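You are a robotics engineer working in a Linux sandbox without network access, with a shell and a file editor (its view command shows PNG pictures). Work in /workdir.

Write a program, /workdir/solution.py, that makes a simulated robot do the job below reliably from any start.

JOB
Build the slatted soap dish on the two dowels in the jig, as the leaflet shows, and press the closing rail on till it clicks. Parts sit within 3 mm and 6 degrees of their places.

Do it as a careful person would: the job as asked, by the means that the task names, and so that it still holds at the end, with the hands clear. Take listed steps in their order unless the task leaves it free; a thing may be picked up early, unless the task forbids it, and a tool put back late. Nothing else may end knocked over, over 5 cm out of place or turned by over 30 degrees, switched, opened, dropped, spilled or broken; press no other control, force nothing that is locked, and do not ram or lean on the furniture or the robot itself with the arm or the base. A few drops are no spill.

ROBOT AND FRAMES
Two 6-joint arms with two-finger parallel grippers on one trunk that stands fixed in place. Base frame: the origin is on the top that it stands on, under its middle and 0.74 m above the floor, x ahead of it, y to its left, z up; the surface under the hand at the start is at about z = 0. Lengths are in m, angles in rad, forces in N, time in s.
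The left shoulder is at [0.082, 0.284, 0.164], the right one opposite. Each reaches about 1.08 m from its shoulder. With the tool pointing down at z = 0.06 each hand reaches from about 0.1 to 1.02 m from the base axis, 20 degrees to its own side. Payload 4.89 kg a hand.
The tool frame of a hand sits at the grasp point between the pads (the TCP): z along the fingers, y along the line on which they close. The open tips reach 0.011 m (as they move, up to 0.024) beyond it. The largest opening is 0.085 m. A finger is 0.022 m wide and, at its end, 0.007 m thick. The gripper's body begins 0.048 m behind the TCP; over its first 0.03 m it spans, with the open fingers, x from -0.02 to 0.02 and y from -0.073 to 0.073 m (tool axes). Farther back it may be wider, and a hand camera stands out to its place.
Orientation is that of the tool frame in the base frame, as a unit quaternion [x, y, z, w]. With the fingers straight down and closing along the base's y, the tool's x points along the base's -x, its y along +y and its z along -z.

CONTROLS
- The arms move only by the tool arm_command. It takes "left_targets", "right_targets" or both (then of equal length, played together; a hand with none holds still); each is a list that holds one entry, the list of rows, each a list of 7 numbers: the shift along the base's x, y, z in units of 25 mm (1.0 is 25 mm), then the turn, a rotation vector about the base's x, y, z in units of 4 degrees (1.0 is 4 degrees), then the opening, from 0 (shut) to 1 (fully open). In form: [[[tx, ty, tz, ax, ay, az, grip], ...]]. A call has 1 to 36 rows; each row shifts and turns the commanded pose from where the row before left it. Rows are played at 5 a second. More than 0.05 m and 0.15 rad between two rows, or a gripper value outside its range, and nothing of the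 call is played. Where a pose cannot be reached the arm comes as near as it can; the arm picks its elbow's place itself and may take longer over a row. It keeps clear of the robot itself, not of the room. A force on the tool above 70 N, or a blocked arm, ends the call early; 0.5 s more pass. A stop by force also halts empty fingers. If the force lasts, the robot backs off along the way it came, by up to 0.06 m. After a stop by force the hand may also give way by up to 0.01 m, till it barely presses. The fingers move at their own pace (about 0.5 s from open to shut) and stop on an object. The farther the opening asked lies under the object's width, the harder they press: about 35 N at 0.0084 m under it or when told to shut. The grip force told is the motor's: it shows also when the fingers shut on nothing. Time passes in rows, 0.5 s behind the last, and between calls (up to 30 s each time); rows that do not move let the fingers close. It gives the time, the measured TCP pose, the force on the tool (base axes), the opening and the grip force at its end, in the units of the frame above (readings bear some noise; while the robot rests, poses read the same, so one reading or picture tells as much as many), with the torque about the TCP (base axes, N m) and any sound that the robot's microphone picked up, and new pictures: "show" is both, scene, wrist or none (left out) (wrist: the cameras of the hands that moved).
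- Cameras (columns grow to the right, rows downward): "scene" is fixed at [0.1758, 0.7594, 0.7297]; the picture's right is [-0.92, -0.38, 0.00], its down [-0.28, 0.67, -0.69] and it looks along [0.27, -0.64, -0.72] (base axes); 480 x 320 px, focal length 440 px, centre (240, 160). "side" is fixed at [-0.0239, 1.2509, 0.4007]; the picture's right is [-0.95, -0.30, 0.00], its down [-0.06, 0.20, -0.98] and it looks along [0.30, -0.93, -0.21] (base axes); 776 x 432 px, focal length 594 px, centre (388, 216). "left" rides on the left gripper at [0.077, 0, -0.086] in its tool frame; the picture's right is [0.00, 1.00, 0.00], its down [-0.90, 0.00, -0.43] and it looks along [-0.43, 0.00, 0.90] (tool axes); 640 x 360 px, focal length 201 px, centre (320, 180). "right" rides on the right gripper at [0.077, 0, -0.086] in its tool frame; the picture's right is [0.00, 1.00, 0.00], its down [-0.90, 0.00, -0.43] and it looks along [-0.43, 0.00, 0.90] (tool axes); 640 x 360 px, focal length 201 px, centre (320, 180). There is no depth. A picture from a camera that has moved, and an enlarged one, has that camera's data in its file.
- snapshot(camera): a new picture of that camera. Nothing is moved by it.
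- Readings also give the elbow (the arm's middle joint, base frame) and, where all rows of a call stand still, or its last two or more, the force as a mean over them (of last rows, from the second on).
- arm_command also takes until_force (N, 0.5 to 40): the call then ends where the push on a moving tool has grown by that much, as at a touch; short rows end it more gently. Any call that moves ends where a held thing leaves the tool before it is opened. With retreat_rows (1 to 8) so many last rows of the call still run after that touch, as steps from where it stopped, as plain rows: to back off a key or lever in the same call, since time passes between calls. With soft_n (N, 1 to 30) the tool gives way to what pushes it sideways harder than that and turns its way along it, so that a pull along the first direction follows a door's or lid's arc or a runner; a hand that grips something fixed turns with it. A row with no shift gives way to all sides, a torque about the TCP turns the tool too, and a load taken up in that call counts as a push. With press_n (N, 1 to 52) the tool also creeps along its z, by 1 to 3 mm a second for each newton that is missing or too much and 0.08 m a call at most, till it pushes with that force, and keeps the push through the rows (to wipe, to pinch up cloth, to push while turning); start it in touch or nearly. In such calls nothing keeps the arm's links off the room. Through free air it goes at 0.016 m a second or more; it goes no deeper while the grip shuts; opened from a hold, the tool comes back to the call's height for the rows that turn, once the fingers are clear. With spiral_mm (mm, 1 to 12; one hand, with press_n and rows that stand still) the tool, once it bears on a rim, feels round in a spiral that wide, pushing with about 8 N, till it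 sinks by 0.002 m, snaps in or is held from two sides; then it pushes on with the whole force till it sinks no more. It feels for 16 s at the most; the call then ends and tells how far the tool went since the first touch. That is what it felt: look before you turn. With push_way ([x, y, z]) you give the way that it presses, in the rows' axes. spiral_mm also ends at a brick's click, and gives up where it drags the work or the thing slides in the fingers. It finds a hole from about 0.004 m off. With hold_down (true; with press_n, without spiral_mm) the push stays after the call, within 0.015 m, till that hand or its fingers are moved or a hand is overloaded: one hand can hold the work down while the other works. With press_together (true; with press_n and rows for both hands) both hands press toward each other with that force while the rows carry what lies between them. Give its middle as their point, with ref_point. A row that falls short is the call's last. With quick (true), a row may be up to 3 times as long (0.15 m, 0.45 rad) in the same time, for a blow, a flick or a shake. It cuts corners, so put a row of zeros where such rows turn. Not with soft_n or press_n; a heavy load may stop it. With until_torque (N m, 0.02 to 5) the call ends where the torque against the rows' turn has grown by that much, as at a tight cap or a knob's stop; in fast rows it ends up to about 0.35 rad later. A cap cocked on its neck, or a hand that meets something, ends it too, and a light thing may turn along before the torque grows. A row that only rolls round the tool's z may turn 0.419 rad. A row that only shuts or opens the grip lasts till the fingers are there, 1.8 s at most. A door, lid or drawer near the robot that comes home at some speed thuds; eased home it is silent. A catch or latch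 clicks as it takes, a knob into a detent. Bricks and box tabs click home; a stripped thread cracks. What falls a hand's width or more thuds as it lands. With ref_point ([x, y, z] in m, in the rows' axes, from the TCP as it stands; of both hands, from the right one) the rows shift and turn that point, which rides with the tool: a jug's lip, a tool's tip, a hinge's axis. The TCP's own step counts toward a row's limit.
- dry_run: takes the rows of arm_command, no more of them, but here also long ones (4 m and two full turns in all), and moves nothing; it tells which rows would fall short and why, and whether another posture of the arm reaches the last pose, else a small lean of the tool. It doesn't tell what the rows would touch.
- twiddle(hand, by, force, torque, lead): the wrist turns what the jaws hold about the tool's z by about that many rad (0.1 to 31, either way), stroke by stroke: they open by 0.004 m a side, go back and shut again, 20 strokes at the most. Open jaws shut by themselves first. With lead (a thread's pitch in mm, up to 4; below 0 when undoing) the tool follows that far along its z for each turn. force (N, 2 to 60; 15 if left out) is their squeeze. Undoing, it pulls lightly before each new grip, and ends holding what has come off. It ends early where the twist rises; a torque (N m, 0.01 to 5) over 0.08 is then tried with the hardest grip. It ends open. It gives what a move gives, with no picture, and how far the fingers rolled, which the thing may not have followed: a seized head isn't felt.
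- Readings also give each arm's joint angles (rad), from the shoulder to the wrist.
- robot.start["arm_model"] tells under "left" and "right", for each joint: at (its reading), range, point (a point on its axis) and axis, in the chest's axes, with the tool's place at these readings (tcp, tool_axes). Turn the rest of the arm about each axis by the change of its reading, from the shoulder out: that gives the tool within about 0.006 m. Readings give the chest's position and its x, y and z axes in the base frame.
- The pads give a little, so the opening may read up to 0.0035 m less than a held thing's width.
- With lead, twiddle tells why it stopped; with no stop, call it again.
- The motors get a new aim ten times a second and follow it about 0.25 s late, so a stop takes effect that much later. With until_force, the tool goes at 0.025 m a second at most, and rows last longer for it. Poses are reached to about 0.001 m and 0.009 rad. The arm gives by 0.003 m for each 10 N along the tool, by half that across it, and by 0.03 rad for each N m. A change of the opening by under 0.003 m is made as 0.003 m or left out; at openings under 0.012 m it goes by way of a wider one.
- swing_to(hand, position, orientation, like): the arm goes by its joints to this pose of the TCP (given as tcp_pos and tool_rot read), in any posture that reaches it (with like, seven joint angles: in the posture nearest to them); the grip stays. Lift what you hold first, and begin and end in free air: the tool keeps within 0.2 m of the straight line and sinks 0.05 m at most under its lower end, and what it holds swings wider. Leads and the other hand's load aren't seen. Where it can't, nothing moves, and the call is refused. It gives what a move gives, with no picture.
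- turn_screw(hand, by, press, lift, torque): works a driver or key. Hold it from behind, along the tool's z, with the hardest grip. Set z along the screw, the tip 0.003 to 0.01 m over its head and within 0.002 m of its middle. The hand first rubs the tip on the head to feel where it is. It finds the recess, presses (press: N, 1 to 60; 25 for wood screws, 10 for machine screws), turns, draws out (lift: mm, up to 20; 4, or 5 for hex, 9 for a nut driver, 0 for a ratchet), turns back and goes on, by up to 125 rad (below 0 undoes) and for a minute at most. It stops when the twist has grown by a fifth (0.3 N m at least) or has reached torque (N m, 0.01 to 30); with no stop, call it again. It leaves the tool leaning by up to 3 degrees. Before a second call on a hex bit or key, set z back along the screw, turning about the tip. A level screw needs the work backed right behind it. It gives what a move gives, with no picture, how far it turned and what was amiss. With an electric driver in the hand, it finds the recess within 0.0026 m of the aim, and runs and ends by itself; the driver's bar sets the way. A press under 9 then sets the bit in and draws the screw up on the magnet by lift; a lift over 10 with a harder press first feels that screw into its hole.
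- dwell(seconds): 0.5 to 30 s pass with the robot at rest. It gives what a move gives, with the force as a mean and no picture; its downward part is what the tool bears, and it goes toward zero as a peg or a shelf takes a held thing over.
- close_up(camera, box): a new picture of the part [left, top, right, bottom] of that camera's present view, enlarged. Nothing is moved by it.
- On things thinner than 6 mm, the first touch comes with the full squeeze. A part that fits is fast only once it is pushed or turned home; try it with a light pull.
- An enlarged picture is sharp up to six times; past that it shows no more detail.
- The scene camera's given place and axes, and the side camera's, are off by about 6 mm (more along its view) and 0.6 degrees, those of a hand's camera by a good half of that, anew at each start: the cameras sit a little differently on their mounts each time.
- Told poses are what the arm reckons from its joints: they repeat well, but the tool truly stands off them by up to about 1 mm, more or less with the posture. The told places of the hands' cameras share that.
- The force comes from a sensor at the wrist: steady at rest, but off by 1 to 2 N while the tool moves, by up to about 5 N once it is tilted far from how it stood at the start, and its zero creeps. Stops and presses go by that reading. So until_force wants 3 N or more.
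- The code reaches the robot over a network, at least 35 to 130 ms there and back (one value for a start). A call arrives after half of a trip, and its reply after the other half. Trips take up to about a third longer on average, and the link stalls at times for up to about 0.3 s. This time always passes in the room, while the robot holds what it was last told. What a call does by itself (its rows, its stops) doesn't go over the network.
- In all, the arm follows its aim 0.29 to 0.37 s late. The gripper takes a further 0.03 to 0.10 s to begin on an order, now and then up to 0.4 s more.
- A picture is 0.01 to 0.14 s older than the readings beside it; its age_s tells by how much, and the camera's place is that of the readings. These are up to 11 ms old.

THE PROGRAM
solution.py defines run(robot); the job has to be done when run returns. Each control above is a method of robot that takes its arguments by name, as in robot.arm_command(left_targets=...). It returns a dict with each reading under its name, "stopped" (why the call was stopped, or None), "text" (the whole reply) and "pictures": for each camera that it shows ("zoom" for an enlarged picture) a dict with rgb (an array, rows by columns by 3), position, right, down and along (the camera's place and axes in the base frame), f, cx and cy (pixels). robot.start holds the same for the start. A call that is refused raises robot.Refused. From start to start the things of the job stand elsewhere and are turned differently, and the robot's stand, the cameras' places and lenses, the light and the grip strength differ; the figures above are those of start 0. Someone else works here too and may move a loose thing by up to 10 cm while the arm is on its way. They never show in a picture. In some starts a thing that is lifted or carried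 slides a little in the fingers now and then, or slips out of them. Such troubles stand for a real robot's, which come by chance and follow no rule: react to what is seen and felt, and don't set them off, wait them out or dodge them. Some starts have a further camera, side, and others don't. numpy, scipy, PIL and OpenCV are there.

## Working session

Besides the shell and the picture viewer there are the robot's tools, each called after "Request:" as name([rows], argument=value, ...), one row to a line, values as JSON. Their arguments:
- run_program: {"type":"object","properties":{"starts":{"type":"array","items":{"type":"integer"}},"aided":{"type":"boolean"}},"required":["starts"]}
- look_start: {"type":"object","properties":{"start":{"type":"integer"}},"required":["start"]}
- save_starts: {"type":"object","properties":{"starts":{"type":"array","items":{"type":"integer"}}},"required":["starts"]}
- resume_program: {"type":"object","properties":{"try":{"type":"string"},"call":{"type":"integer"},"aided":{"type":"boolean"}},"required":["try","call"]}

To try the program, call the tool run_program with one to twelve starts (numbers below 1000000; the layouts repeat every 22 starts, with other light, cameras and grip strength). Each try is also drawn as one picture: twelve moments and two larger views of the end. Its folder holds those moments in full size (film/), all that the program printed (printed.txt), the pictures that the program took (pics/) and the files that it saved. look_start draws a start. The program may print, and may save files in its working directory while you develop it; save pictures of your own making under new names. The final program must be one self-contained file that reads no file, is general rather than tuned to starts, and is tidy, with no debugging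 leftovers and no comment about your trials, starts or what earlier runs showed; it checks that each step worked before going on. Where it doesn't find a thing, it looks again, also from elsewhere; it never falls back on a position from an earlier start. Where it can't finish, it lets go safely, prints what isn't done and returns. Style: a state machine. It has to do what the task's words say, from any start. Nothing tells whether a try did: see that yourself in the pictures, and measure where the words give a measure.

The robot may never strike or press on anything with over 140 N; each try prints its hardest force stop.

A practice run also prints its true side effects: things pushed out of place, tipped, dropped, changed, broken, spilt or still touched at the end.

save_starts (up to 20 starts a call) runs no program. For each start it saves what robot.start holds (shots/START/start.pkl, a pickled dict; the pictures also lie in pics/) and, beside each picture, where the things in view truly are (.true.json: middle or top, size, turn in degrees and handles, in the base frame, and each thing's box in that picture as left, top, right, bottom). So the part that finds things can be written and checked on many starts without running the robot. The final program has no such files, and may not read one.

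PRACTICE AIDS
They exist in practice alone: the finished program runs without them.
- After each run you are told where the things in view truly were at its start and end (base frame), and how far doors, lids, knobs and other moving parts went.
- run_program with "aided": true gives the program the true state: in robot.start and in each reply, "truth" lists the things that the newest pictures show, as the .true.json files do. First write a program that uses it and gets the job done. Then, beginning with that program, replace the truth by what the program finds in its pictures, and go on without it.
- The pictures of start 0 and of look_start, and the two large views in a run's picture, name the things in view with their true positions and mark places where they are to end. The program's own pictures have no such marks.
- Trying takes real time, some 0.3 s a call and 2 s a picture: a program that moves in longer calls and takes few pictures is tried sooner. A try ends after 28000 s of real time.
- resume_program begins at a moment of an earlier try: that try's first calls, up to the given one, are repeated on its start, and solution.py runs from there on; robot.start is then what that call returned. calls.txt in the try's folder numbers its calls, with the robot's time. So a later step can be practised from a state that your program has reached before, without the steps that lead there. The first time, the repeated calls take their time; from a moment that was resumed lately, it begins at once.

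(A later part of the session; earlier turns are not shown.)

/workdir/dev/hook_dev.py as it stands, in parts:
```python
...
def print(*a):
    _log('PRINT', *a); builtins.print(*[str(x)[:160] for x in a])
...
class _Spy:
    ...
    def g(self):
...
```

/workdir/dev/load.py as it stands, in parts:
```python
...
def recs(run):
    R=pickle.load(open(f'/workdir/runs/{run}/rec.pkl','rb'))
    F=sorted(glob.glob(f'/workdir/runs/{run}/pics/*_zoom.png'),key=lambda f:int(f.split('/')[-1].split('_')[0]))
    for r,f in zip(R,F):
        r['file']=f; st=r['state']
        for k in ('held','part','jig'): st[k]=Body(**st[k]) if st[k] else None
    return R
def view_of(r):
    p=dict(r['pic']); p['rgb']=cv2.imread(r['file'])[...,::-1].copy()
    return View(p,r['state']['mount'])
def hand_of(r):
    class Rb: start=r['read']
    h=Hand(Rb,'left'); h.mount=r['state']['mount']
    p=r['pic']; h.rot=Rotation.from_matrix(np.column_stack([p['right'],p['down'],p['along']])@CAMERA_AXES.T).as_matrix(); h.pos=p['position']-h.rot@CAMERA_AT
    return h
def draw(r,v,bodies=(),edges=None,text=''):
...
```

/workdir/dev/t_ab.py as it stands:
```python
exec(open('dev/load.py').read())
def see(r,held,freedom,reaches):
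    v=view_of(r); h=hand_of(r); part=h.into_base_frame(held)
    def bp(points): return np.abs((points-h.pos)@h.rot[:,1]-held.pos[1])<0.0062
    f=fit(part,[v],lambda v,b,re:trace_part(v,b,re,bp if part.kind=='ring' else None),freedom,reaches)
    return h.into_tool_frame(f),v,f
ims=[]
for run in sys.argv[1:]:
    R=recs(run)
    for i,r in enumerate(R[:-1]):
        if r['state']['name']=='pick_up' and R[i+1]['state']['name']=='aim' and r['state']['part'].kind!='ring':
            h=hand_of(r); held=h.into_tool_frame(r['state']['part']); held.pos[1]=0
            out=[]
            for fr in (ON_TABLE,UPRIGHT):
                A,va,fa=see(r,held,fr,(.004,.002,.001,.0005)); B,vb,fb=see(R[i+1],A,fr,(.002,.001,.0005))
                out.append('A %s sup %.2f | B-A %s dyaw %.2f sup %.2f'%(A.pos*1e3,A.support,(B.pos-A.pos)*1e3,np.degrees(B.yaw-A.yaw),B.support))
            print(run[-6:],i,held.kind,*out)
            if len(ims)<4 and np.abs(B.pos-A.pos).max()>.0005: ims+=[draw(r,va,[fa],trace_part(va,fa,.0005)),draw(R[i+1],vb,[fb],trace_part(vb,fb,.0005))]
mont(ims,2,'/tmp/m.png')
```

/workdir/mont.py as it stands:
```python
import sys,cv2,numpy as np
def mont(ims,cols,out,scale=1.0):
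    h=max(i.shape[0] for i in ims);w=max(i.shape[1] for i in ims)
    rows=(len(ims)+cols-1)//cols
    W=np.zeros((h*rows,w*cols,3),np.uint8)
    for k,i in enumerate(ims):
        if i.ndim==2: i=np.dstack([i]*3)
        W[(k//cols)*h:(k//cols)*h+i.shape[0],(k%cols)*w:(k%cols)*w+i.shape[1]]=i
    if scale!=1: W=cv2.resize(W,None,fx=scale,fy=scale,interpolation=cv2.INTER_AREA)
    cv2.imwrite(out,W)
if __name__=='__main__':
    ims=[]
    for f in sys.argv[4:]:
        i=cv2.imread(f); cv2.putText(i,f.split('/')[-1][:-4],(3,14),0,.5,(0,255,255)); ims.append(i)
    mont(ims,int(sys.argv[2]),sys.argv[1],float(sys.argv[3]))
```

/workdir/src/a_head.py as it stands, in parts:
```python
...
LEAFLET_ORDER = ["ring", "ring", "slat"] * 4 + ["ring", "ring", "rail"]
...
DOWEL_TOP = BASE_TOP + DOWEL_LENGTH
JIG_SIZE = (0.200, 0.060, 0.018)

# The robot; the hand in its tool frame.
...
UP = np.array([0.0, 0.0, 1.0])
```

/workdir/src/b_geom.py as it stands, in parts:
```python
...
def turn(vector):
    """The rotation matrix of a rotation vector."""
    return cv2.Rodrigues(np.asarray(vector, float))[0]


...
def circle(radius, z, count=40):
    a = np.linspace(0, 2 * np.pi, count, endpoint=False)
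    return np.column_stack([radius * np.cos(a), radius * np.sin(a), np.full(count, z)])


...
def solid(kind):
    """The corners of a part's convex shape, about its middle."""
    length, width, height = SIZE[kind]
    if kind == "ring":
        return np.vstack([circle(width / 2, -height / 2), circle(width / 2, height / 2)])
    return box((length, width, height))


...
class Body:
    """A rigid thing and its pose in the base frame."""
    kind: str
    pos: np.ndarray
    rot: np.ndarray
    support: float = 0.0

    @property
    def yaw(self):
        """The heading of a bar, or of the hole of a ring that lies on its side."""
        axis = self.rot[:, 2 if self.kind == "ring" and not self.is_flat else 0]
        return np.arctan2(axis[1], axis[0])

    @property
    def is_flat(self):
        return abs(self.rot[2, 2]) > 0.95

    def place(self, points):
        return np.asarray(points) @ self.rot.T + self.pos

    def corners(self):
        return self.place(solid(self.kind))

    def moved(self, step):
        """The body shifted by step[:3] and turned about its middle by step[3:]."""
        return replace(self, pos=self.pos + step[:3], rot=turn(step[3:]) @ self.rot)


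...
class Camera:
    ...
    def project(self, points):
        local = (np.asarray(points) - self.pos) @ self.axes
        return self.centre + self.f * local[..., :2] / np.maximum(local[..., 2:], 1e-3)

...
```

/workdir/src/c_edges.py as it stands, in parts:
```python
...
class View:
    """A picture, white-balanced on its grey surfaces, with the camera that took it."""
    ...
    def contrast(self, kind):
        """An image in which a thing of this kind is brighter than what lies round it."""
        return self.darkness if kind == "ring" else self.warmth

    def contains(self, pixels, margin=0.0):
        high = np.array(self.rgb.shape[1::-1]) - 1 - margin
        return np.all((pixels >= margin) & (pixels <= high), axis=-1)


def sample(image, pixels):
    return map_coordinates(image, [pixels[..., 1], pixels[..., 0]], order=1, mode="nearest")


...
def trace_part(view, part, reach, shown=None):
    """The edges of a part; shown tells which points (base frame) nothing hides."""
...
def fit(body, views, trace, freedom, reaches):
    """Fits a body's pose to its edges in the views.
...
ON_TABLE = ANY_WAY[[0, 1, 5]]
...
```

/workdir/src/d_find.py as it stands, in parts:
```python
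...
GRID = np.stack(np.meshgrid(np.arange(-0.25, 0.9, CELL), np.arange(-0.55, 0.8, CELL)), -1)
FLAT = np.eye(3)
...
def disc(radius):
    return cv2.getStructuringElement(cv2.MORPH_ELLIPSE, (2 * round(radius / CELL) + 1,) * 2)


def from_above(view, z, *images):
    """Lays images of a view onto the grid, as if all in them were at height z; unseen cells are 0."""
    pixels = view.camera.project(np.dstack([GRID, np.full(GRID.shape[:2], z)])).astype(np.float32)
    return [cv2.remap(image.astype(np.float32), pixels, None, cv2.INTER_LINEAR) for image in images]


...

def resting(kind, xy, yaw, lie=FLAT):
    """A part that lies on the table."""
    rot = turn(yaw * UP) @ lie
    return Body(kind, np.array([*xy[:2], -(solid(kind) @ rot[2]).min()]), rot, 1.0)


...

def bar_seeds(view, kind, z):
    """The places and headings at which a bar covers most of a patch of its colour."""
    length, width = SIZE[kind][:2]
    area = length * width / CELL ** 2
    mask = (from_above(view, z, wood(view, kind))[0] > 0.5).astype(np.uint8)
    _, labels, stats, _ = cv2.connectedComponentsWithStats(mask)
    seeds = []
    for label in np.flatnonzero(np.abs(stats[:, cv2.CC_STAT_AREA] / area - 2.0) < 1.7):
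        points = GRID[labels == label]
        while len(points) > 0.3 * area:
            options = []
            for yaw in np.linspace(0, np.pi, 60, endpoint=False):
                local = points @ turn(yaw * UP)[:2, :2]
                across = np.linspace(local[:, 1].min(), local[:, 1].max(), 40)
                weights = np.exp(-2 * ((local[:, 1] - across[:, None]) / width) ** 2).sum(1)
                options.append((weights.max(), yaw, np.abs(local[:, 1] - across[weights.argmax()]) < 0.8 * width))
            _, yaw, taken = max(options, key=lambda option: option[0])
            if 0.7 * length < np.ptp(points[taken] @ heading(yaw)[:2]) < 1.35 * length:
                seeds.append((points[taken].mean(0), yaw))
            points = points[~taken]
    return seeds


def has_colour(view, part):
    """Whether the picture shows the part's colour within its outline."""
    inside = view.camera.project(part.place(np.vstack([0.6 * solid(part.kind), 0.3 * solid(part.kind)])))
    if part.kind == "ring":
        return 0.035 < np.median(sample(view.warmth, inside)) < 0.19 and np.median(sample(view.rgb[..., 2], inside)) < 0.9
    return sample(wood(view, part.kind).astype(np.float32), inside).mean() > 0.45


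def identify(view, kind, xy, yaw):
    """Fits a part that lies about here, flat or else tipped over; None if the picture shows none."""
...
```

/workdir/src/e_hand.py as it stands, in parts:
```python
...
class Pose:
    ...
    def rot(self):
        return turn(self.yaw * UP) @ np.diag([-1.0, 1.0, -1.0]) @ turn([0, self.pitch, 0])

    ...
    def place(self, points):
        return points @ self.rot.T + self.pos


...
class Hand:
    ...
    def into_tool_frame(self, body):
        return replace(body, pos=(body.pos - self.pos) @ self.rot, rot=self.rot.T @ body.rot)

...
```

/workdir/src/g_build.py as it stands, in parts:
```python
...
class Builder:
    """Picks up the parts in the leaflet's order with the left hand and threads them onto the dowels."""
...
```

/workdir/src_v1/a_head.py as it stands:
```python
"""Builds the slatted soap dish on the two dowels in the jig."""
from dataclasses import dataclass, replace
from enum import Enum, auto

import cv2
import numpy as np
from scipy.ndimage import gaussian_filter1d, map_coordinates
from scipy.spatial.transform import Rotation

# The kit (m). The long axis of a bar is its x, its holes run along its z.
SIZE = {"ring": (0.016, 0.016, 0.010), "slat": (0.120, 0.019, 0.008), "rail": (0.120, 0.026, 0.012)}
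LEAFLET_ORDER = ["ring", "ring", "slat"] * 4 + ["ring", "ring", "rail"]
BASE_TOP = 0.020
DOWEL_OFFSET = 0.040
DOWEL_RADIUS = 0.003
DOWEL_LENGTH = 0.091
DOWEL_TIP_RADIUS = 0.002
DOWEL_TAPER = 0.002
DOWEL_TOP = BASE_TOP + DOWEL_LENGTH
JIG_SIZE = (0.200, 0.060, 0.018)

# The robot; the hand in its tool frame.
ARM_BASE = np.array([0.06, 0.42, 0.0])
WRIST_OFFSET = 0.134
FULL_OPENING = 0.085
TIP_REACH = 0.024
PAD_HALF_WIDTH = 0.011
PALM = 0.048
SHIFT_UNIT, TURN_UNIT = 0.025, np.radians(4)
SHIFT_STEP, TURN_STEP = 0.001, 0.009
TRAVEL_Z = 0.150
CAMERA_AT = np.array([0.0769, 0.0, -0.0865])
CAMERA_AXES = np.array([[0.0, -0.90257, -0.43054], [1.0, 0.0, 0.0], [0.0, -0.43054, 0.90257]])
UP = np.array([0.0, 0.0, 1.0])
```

View /tmp/m.png

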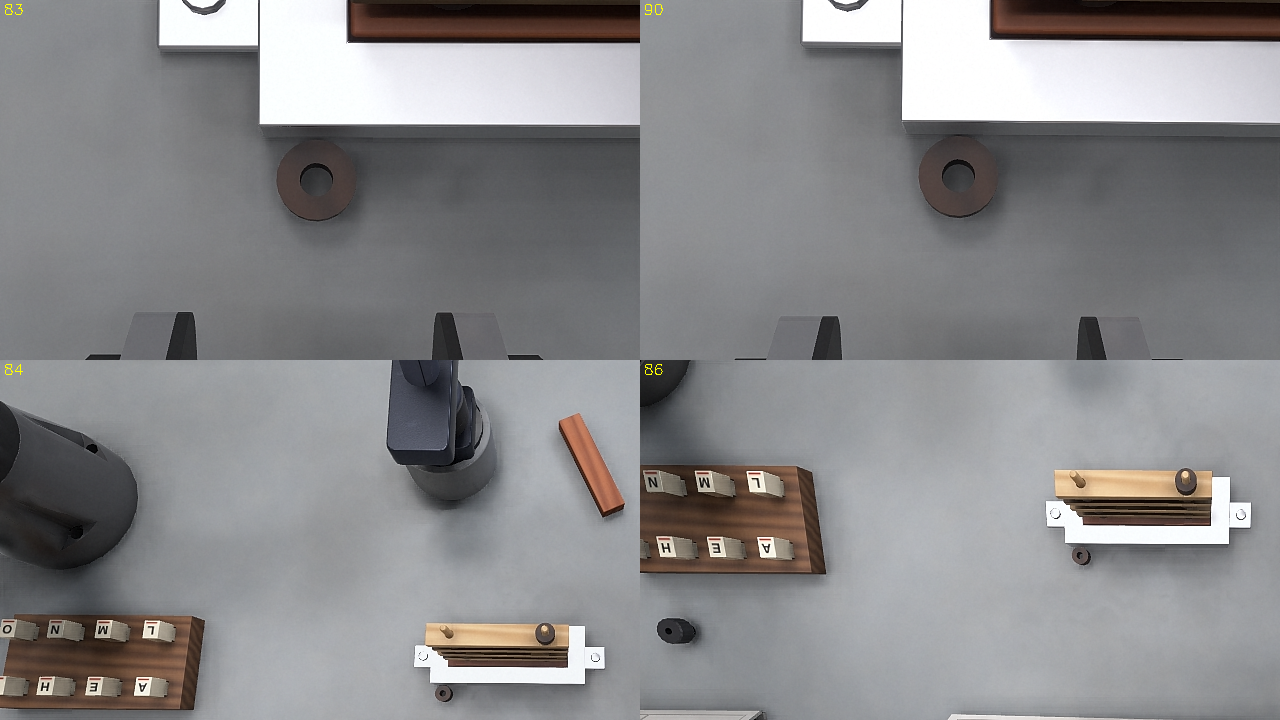

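```bash
cd /workdir && cat > dev/t_x.py <<'E'
exec(open('dev/load.py').read())
R=recs('015_start6'); r=R[83]; v=view_of(r); g=r['state']['part']
p=fit(resting('ring',g.pos,0),[v],trace_part,ON_TABLE,(0.007, 0.004, 0.002, 0.001)); print(p.pos,p.support,has_colour(v,p))
inside=v.camera.project(p.place(np.vstack([0.6*solid('ring'),0.3*solid('ring')])))
print(np.round(sample(v.warmth,inside)[::8],3), np.median(sample(v.warmth,inside)),np.median(sample(v.rgb[...,2],inside)))
print(v.rgb[180,345],v.rgb[180,365],v.rgb[300,100])
n=lambda a:np.clip((a-a.mean())/a.std()*50+128,0,255).astype(np.uint8)
mont([draw(r,v,[p],trace_part(v,p,.001)),n(v.darkness),n(v.warmth),n(v.darkness+v.warmth)],2,'/tmp/m.png',.7)
E
python3 dev/t_x.py
```

```text
[0.27 0.   0.01] 0.6633663366336634 False
[ 0.07  0.07  0.06  0.05  0.08  0.06  0.08  0.07  0.04  0.08  0.   -0.   -0.01 -0.01 -0.   -0.   -0.   -0.   -0.01 -0.01] 0.018475583 0.4741745
[0.59 0.49 0.47] [0.59 0.59 0.6 ] [1.04 1.05 1.06]
```

View /tmp/m.png

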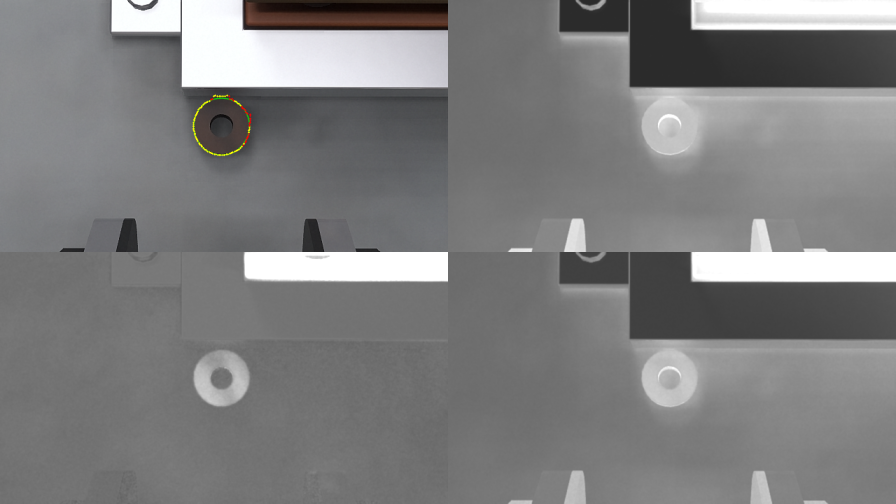

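```bash
cd /workdir && python3 - <<'E'
def sub(f,a,b,cnt=1):
    s=open(f).read(); assert a in s,(f,a); open(f,'w').write(s.replace(a,b,cnt))
sub('src/d_find.py','np.vstack([0.6 * solid(part.kind), 0.3 * solid(part.kind)])','np.vstack([0.75 * solid(part.kind), 0.55 * solid(part.kind)])')
E
cat > dev/t_con.py <<'E'
exec(open('dev/t_ab.py').read().split('ims=[]')[0])
KS=(0,1,2)
def setk(k): View.contrast=lambda s,kind: s.darkness+k*s.warmth if kind=='ring' else s.warmth
for run in sys.argv[1:]:
    R=recs(run); res={k:dict(app=[],A=[],B=[],d=[],xa=[]) for k in KS}
    for i,r in enumerate(R):
        st=r['state']
        if st['part'] is None or st['part'].kind!='ring': continue
        for k in KS:
            setk(k); o=res[k]
            if st['name']=='approach':
                p=identify(view_of(r),'ring',st['part'].pos,0); o['app'].append(p.support if p else 0)
            if st['name']=='pick_up' and R[i+1]['state']['name']=='aim':
                h=hand_of(r); held=h.into_tool_frame(st['part']); held.pos[1]=0
                A,_,_=see(r,held,ON_TABLE[:2],(.004,.002,.001,.0005)); B,_,_=see(R[i+1],A,ON_TABLE[:2],(.003,.002,.001,.0005))
                o['A'].append(A.support); o['B'].append(B.support); o['d'].append(np.linalg.norm(B.pos-A.pos)*1e3); o['xa'].append(B.pos[0]*1e3)
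    for k in KS:
        o=res[k]; print(run,k,'app',np.sort(o['app'])[:3],'A',np.sort(o['A'])[:2],'B',np.sort(o['B'])[:2],'d',np.sort(o['d'])[-3:],'xB %.2f'%np.mean(o['xa']))
E
python3 dev/t_con.py 015_start6 015_start4 013_start1 013_start2 013_start3 013_start5 012_start0
```

```text
015_start6 0 app [0.   0.66 0.71] A [0.8  0.94] B [1. 1.] d [0.02 0.02 0.04] xB 0.36
015_start6 1 app [0.   0.91 0.93] A [1. 1.] B [1. 1.] d [0.02 0.02 0.04] xB 0.36
015_start6 2 app [0.   0.97 0.97] A [1. 1.] B [1. 1.] d [0.03 0.03 0.05] xB 0.36
015_start4 0 app [1. 1. 1.] A [0.93 0.97] B [0.9  0.95] d [0.07 0.16 0.7 ] xB 0.19
015_start4 1 app [1. 1. 1.] A [1. 1.] B [0.94 0.99] d [0.09 0.17 0.69] xB 0.19
015_start4 2 app [1. 1. 1.] A [1. 1.] B [0.95 0.98] d [0.1  0.16 0.69] xB 0.19
013_start1 0 app [1. 1. 1.] A [0.74 0.96] B [1. 1.] d [0.04 0.04 0.05] xB -0.16
013_start1 1 app [1. 1. 1.] A [1. 1.] B [1. 1.] d [0.05 0.06 0.08] xB -0.16
013_start1 2 app [1. 1. 1.] A [1. 1.] B [1. 1.] d [0.06 0.07 0.09] xB -0.16
013_start2 0 app [0. 1. 1.] A [0.51 0.94] B [1. 1.] d [0.02 0.02 0.07] xB 0.65
013_start2 1 app [0. 1. 1.] A [0.54 1.  ] B [1. 1.] d [0.02 0.03 0.11] xB 0.65
013_start2 2 app [0. 1. 1.] A [0.75 1.  ] B [1. 1.] d [0.03 0.03 0.12] xB 0.65
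013_start3 0 app [0. 0. 1.] A [0.93 0.94] B [0.82 0.82] d [0.04 0.04 0.04] xB -0.20
013_start3 1 app [0. 0. 1.] A [0.99 1.  ] B [0.98 0.98] d [0.06 0.06 0.07] xB -0.19
013_start3 2 app [0. 0. 1.] A [1. 1.] B [0.98 0.99] d [0.08 0.08 0.11] xB -0.18
013_start5 0 app [0.81 0.99 0.99] A [0.99 0.99] B [0.73 0.82] d [0.03 0.03 0.04] xB -0.28
013_start5 1 app [1. 1. 1.] A [1. 1.] B [0.63 0.68] d [0.04 0.05 0.07] xB -0.28
013_start5 2 app [1. 1. 1.] A [0.99 1.  ] B [0.64 0.65] d [0.05 0.06 0.08] xB -0.27
012_start0 0 app [1. 1. 1.] A [0.6  0.96] B [0.93 0.96] d [0.03 0.03 0.05] xB 0.56
012_start0 1 app [1. 1. 1.] A [0.73 0.99] B [0.95 0.95] d [0.03 0.04 0.04] xB 0.56
012_start0 2 app [1. 1. 1.] A [0.92 0.99] B [0.96 0.96] d [0.04 0.04 0.04] xB 0.56
```

```bash
cd /workdir && python3 - <<'E'
def sub(f,a,b,cnt=1):
    s=open(f).read(); assert a in s,(f,a); open(f,'w').write(s.replace(a,b,cnt))
sub('src/c_edges.py','''        return self.darkness if kind == "ring" else self.warmth''','''        return self.darkness + 2 * np.minimum(self.warmth, 0.1) if kind == "ring" else self.warmth''')
E
cat > dev/t_x.py <<'E'
exec(open('dev/load.py').read())
R=recs('015_start4'); ims=[]
class Rb: start=R[0]['read']
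b=Builder(Rb)
for r in R:
    if r['state']['name']=='inspect':
        b.jig=r['state']['jig']; b.step=r['state']['step']; v=view_of(r)
        ims.append(draw(r,v,[b.seat],text=str(b.step)))
mont([ims[i] for i in (0,1,2,3,4,5,9,10,11,12,13,14)],3,'/tmp/m.png',.7)
E
python3 dev/t_x.py
```

```text
(no output)
```

View /tmp/m.png

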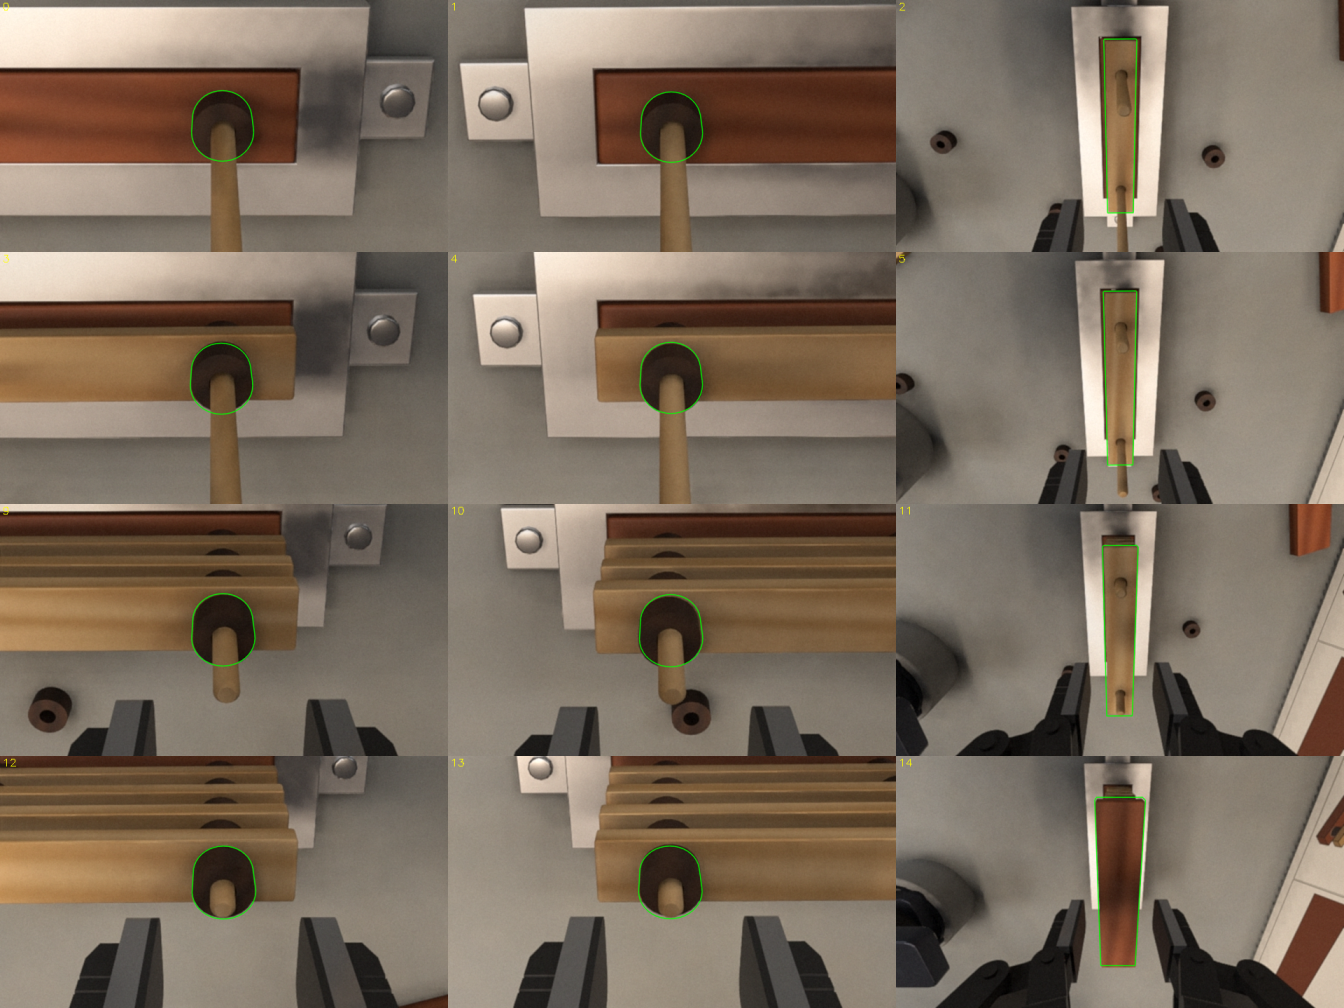

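```bash
cd /workdir && cat > dev/t_ins.py <<'E'
exec(open('dev/load.py').read())
def feat(v,b,step):
    b.step=step; s=b.seat
    pts=np.vstack([circle(.0062,z) for z in (-.001,.003)]); tow=(v.camera.pos-s.pos)*[1,1,0]
    pts=pts[pts@s.rot.T@tow>0.3*.0062*np.linalg.norm(tow)]
    px=v.camera.project(s.place(pts))
    if not v.contains(px).all(): return None
    return [np.median(sample(im,px)) for im in (v.rgb[...,0]-v.rgb[...,2],v.warmth,v.rgb[...,0])]
for run in sys.argv[1:]:
    R=recs(run)
    class Rb: start=R[0]['read']
    b=Builder(Rb); G={}
    for r in R:
        if r['state']['name']=='inspect':
            b.jig=r['state']['jig']; k=r['state']['step']; v=view_of(r)
            if k%3<2: G.setdefault('ring',[]).append(feat(v,b,k))
            else:
                for j in (1,2): G.setdefault('cov'+LEAFLET_ORDER[k],[]).append(feat(v,b,k-j))
                if k<14:
                    for j in (1,2): G.setdefault('empty',[]).append(feat(v,b,k+j))
        if r['state']['name']=='measure_jig' and r['state']['jig'] is not None:
            last=[q for q in R if q['state']['name']=='inspect'][0]['state']; b.jig=last['jig']; r['state']['mount']=last['mount']; v=view_of(r)
            for j in (0,1): G.setdefault('base',[]).append(feat(v,b,j))
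        if r['state']['name']=='aim' and r['state']['step']%3==2:
            b.jig=r['state']['jig']; k=r['state']['step']; v=view_of(r)
            for j in (1,2): G.setdefault('uncov',[]).append(feat(v,b,k-j))
    for k,g in G.items():
        g=np.array([x for x in g if x is not None])
        if len(g): print(run,k,len(g),g.min(0),g.max(0))
E
python3 dev/t_ins.py 015_start4 015_start6
```

```text
015_start4 base 16 [0.28 0.22 0.51] [0.54 0.28 0.99]
015_start4 ring 10 [0.1  0.11 0.29] [0.14 0.14 0.4 ]
015_start4 uncov 10 [0.12 0.09 0.26] [0.15 0.16 0.46]
015_start4 covslat 8 [0.34 0.14 0.89] [0.5  0.17 1.24]
015_start4 empty 8 [0.33 0.15 0.82] [0.42 0.18 0.99]
015_start4 covrail 2 [0.39 0.26 0.68] [0.44 0.27 0.75]
015_start6 base 16 [0.29 0.21 0.56] [0.6  0.29 1.05]
015_start6 ring 9 [0.11 0.1  0.39] [0.16 0.15 0.45]
015_start6 uncov 8 [0.08 0.06 0.31] [0.14 0.14 0.47]
015_start6 covslat 8 [0.45 0.15 0.99] [0.54 0.2  1.35]
015_start6 empty 8 [0.4  0.15 0.88] [0.44 0.19 1.08]
```

```bash
cd /workdir && python3 - <<'E'
def sub(f,a,b,cnt=1):
    s=open(f).read(); assert a in s,(f,a); open(f,'w').write(s.replace(a,b,cnt))
def between(f,a,b,new):
    s=open(f).read(); i=s.index(a); j=s.index(b,i); open(f,'w').write(s[:i]+new+s[j:])
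sub('src/a_head.py','JIG_SIZE = (0.200, 0.060, 0.018)\n','JIG_SIZE = (0.160, 0.060, 0.018)\nJIG_TABS = (0.200, 0.024, 0.012)\n')
sub('src/b_geom.py','''    def place(self, points):
        return np.asarray''','''    @property
    def bottom(self):
        return self.corners()[:, 2].min()

    @property
    def top(self):
        return self.corners()[:, 2].max()

    def place(self, points):
        return np.asarray''')
between('src/d_find.py','def resting(','def bar_seeds','''def resting(kind, xy, yaw, floor=0.0, lie=FLAT):
    """A part that lies on a level surface."""
    rot = turn(yaw * UP) @ lie
    return Body(kind, np.array([*xy[:2], floor - (solid(kind) @ rot[2]).min()]), rot, 1.0)


def ring_seeds(view, floor):
    """Rings where a picture shows small, dark brown spots."""
    blue, warmth, seen = from_above(view, floor + 0.005, view.rgb[..., 2], view.warmth, np.ones(view.warmth.shape))
    core = disc(0.006) / disc(0.006).sum()
    around = disc(0.018) - np.pad(disc(0.014), 2)
    behind = cv2.filter2D(blue, -1, around) / np.maximum(cv2.filter2D(seen, -1, around), 1e-3)
    shade = cv2.filter2D(blue, -1, core) / np.maximum(behind, 1e-3)
    warmth = cv2.filter2D(warmth, -1, core)
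    shade[(cv2.erode(seen, disc(0.010)) < 1) | (warmth < 0.03) | (warmth > 0.18)] = 1.0
    return [resting("ring", xy, 0.0, floor) for xy in GRID[(shade < 0.7) & (shade == cv2.erode(shade, disc(0.010)))]]


''')
E
sed -n '/^def bar_seeds/,$p' src/d_find.py | head -5
```

```text
def bar_seeds(view, kind, z):
    """The places and headings at which a bar covers most of a patch of its colour."""
    length, width = SIZE[kind][:2]
    area = length * width / CELL ** 2
    mask = (from_above(view, z, wood(view, kind))[0] > 0.5).astype(np.uint8)
```

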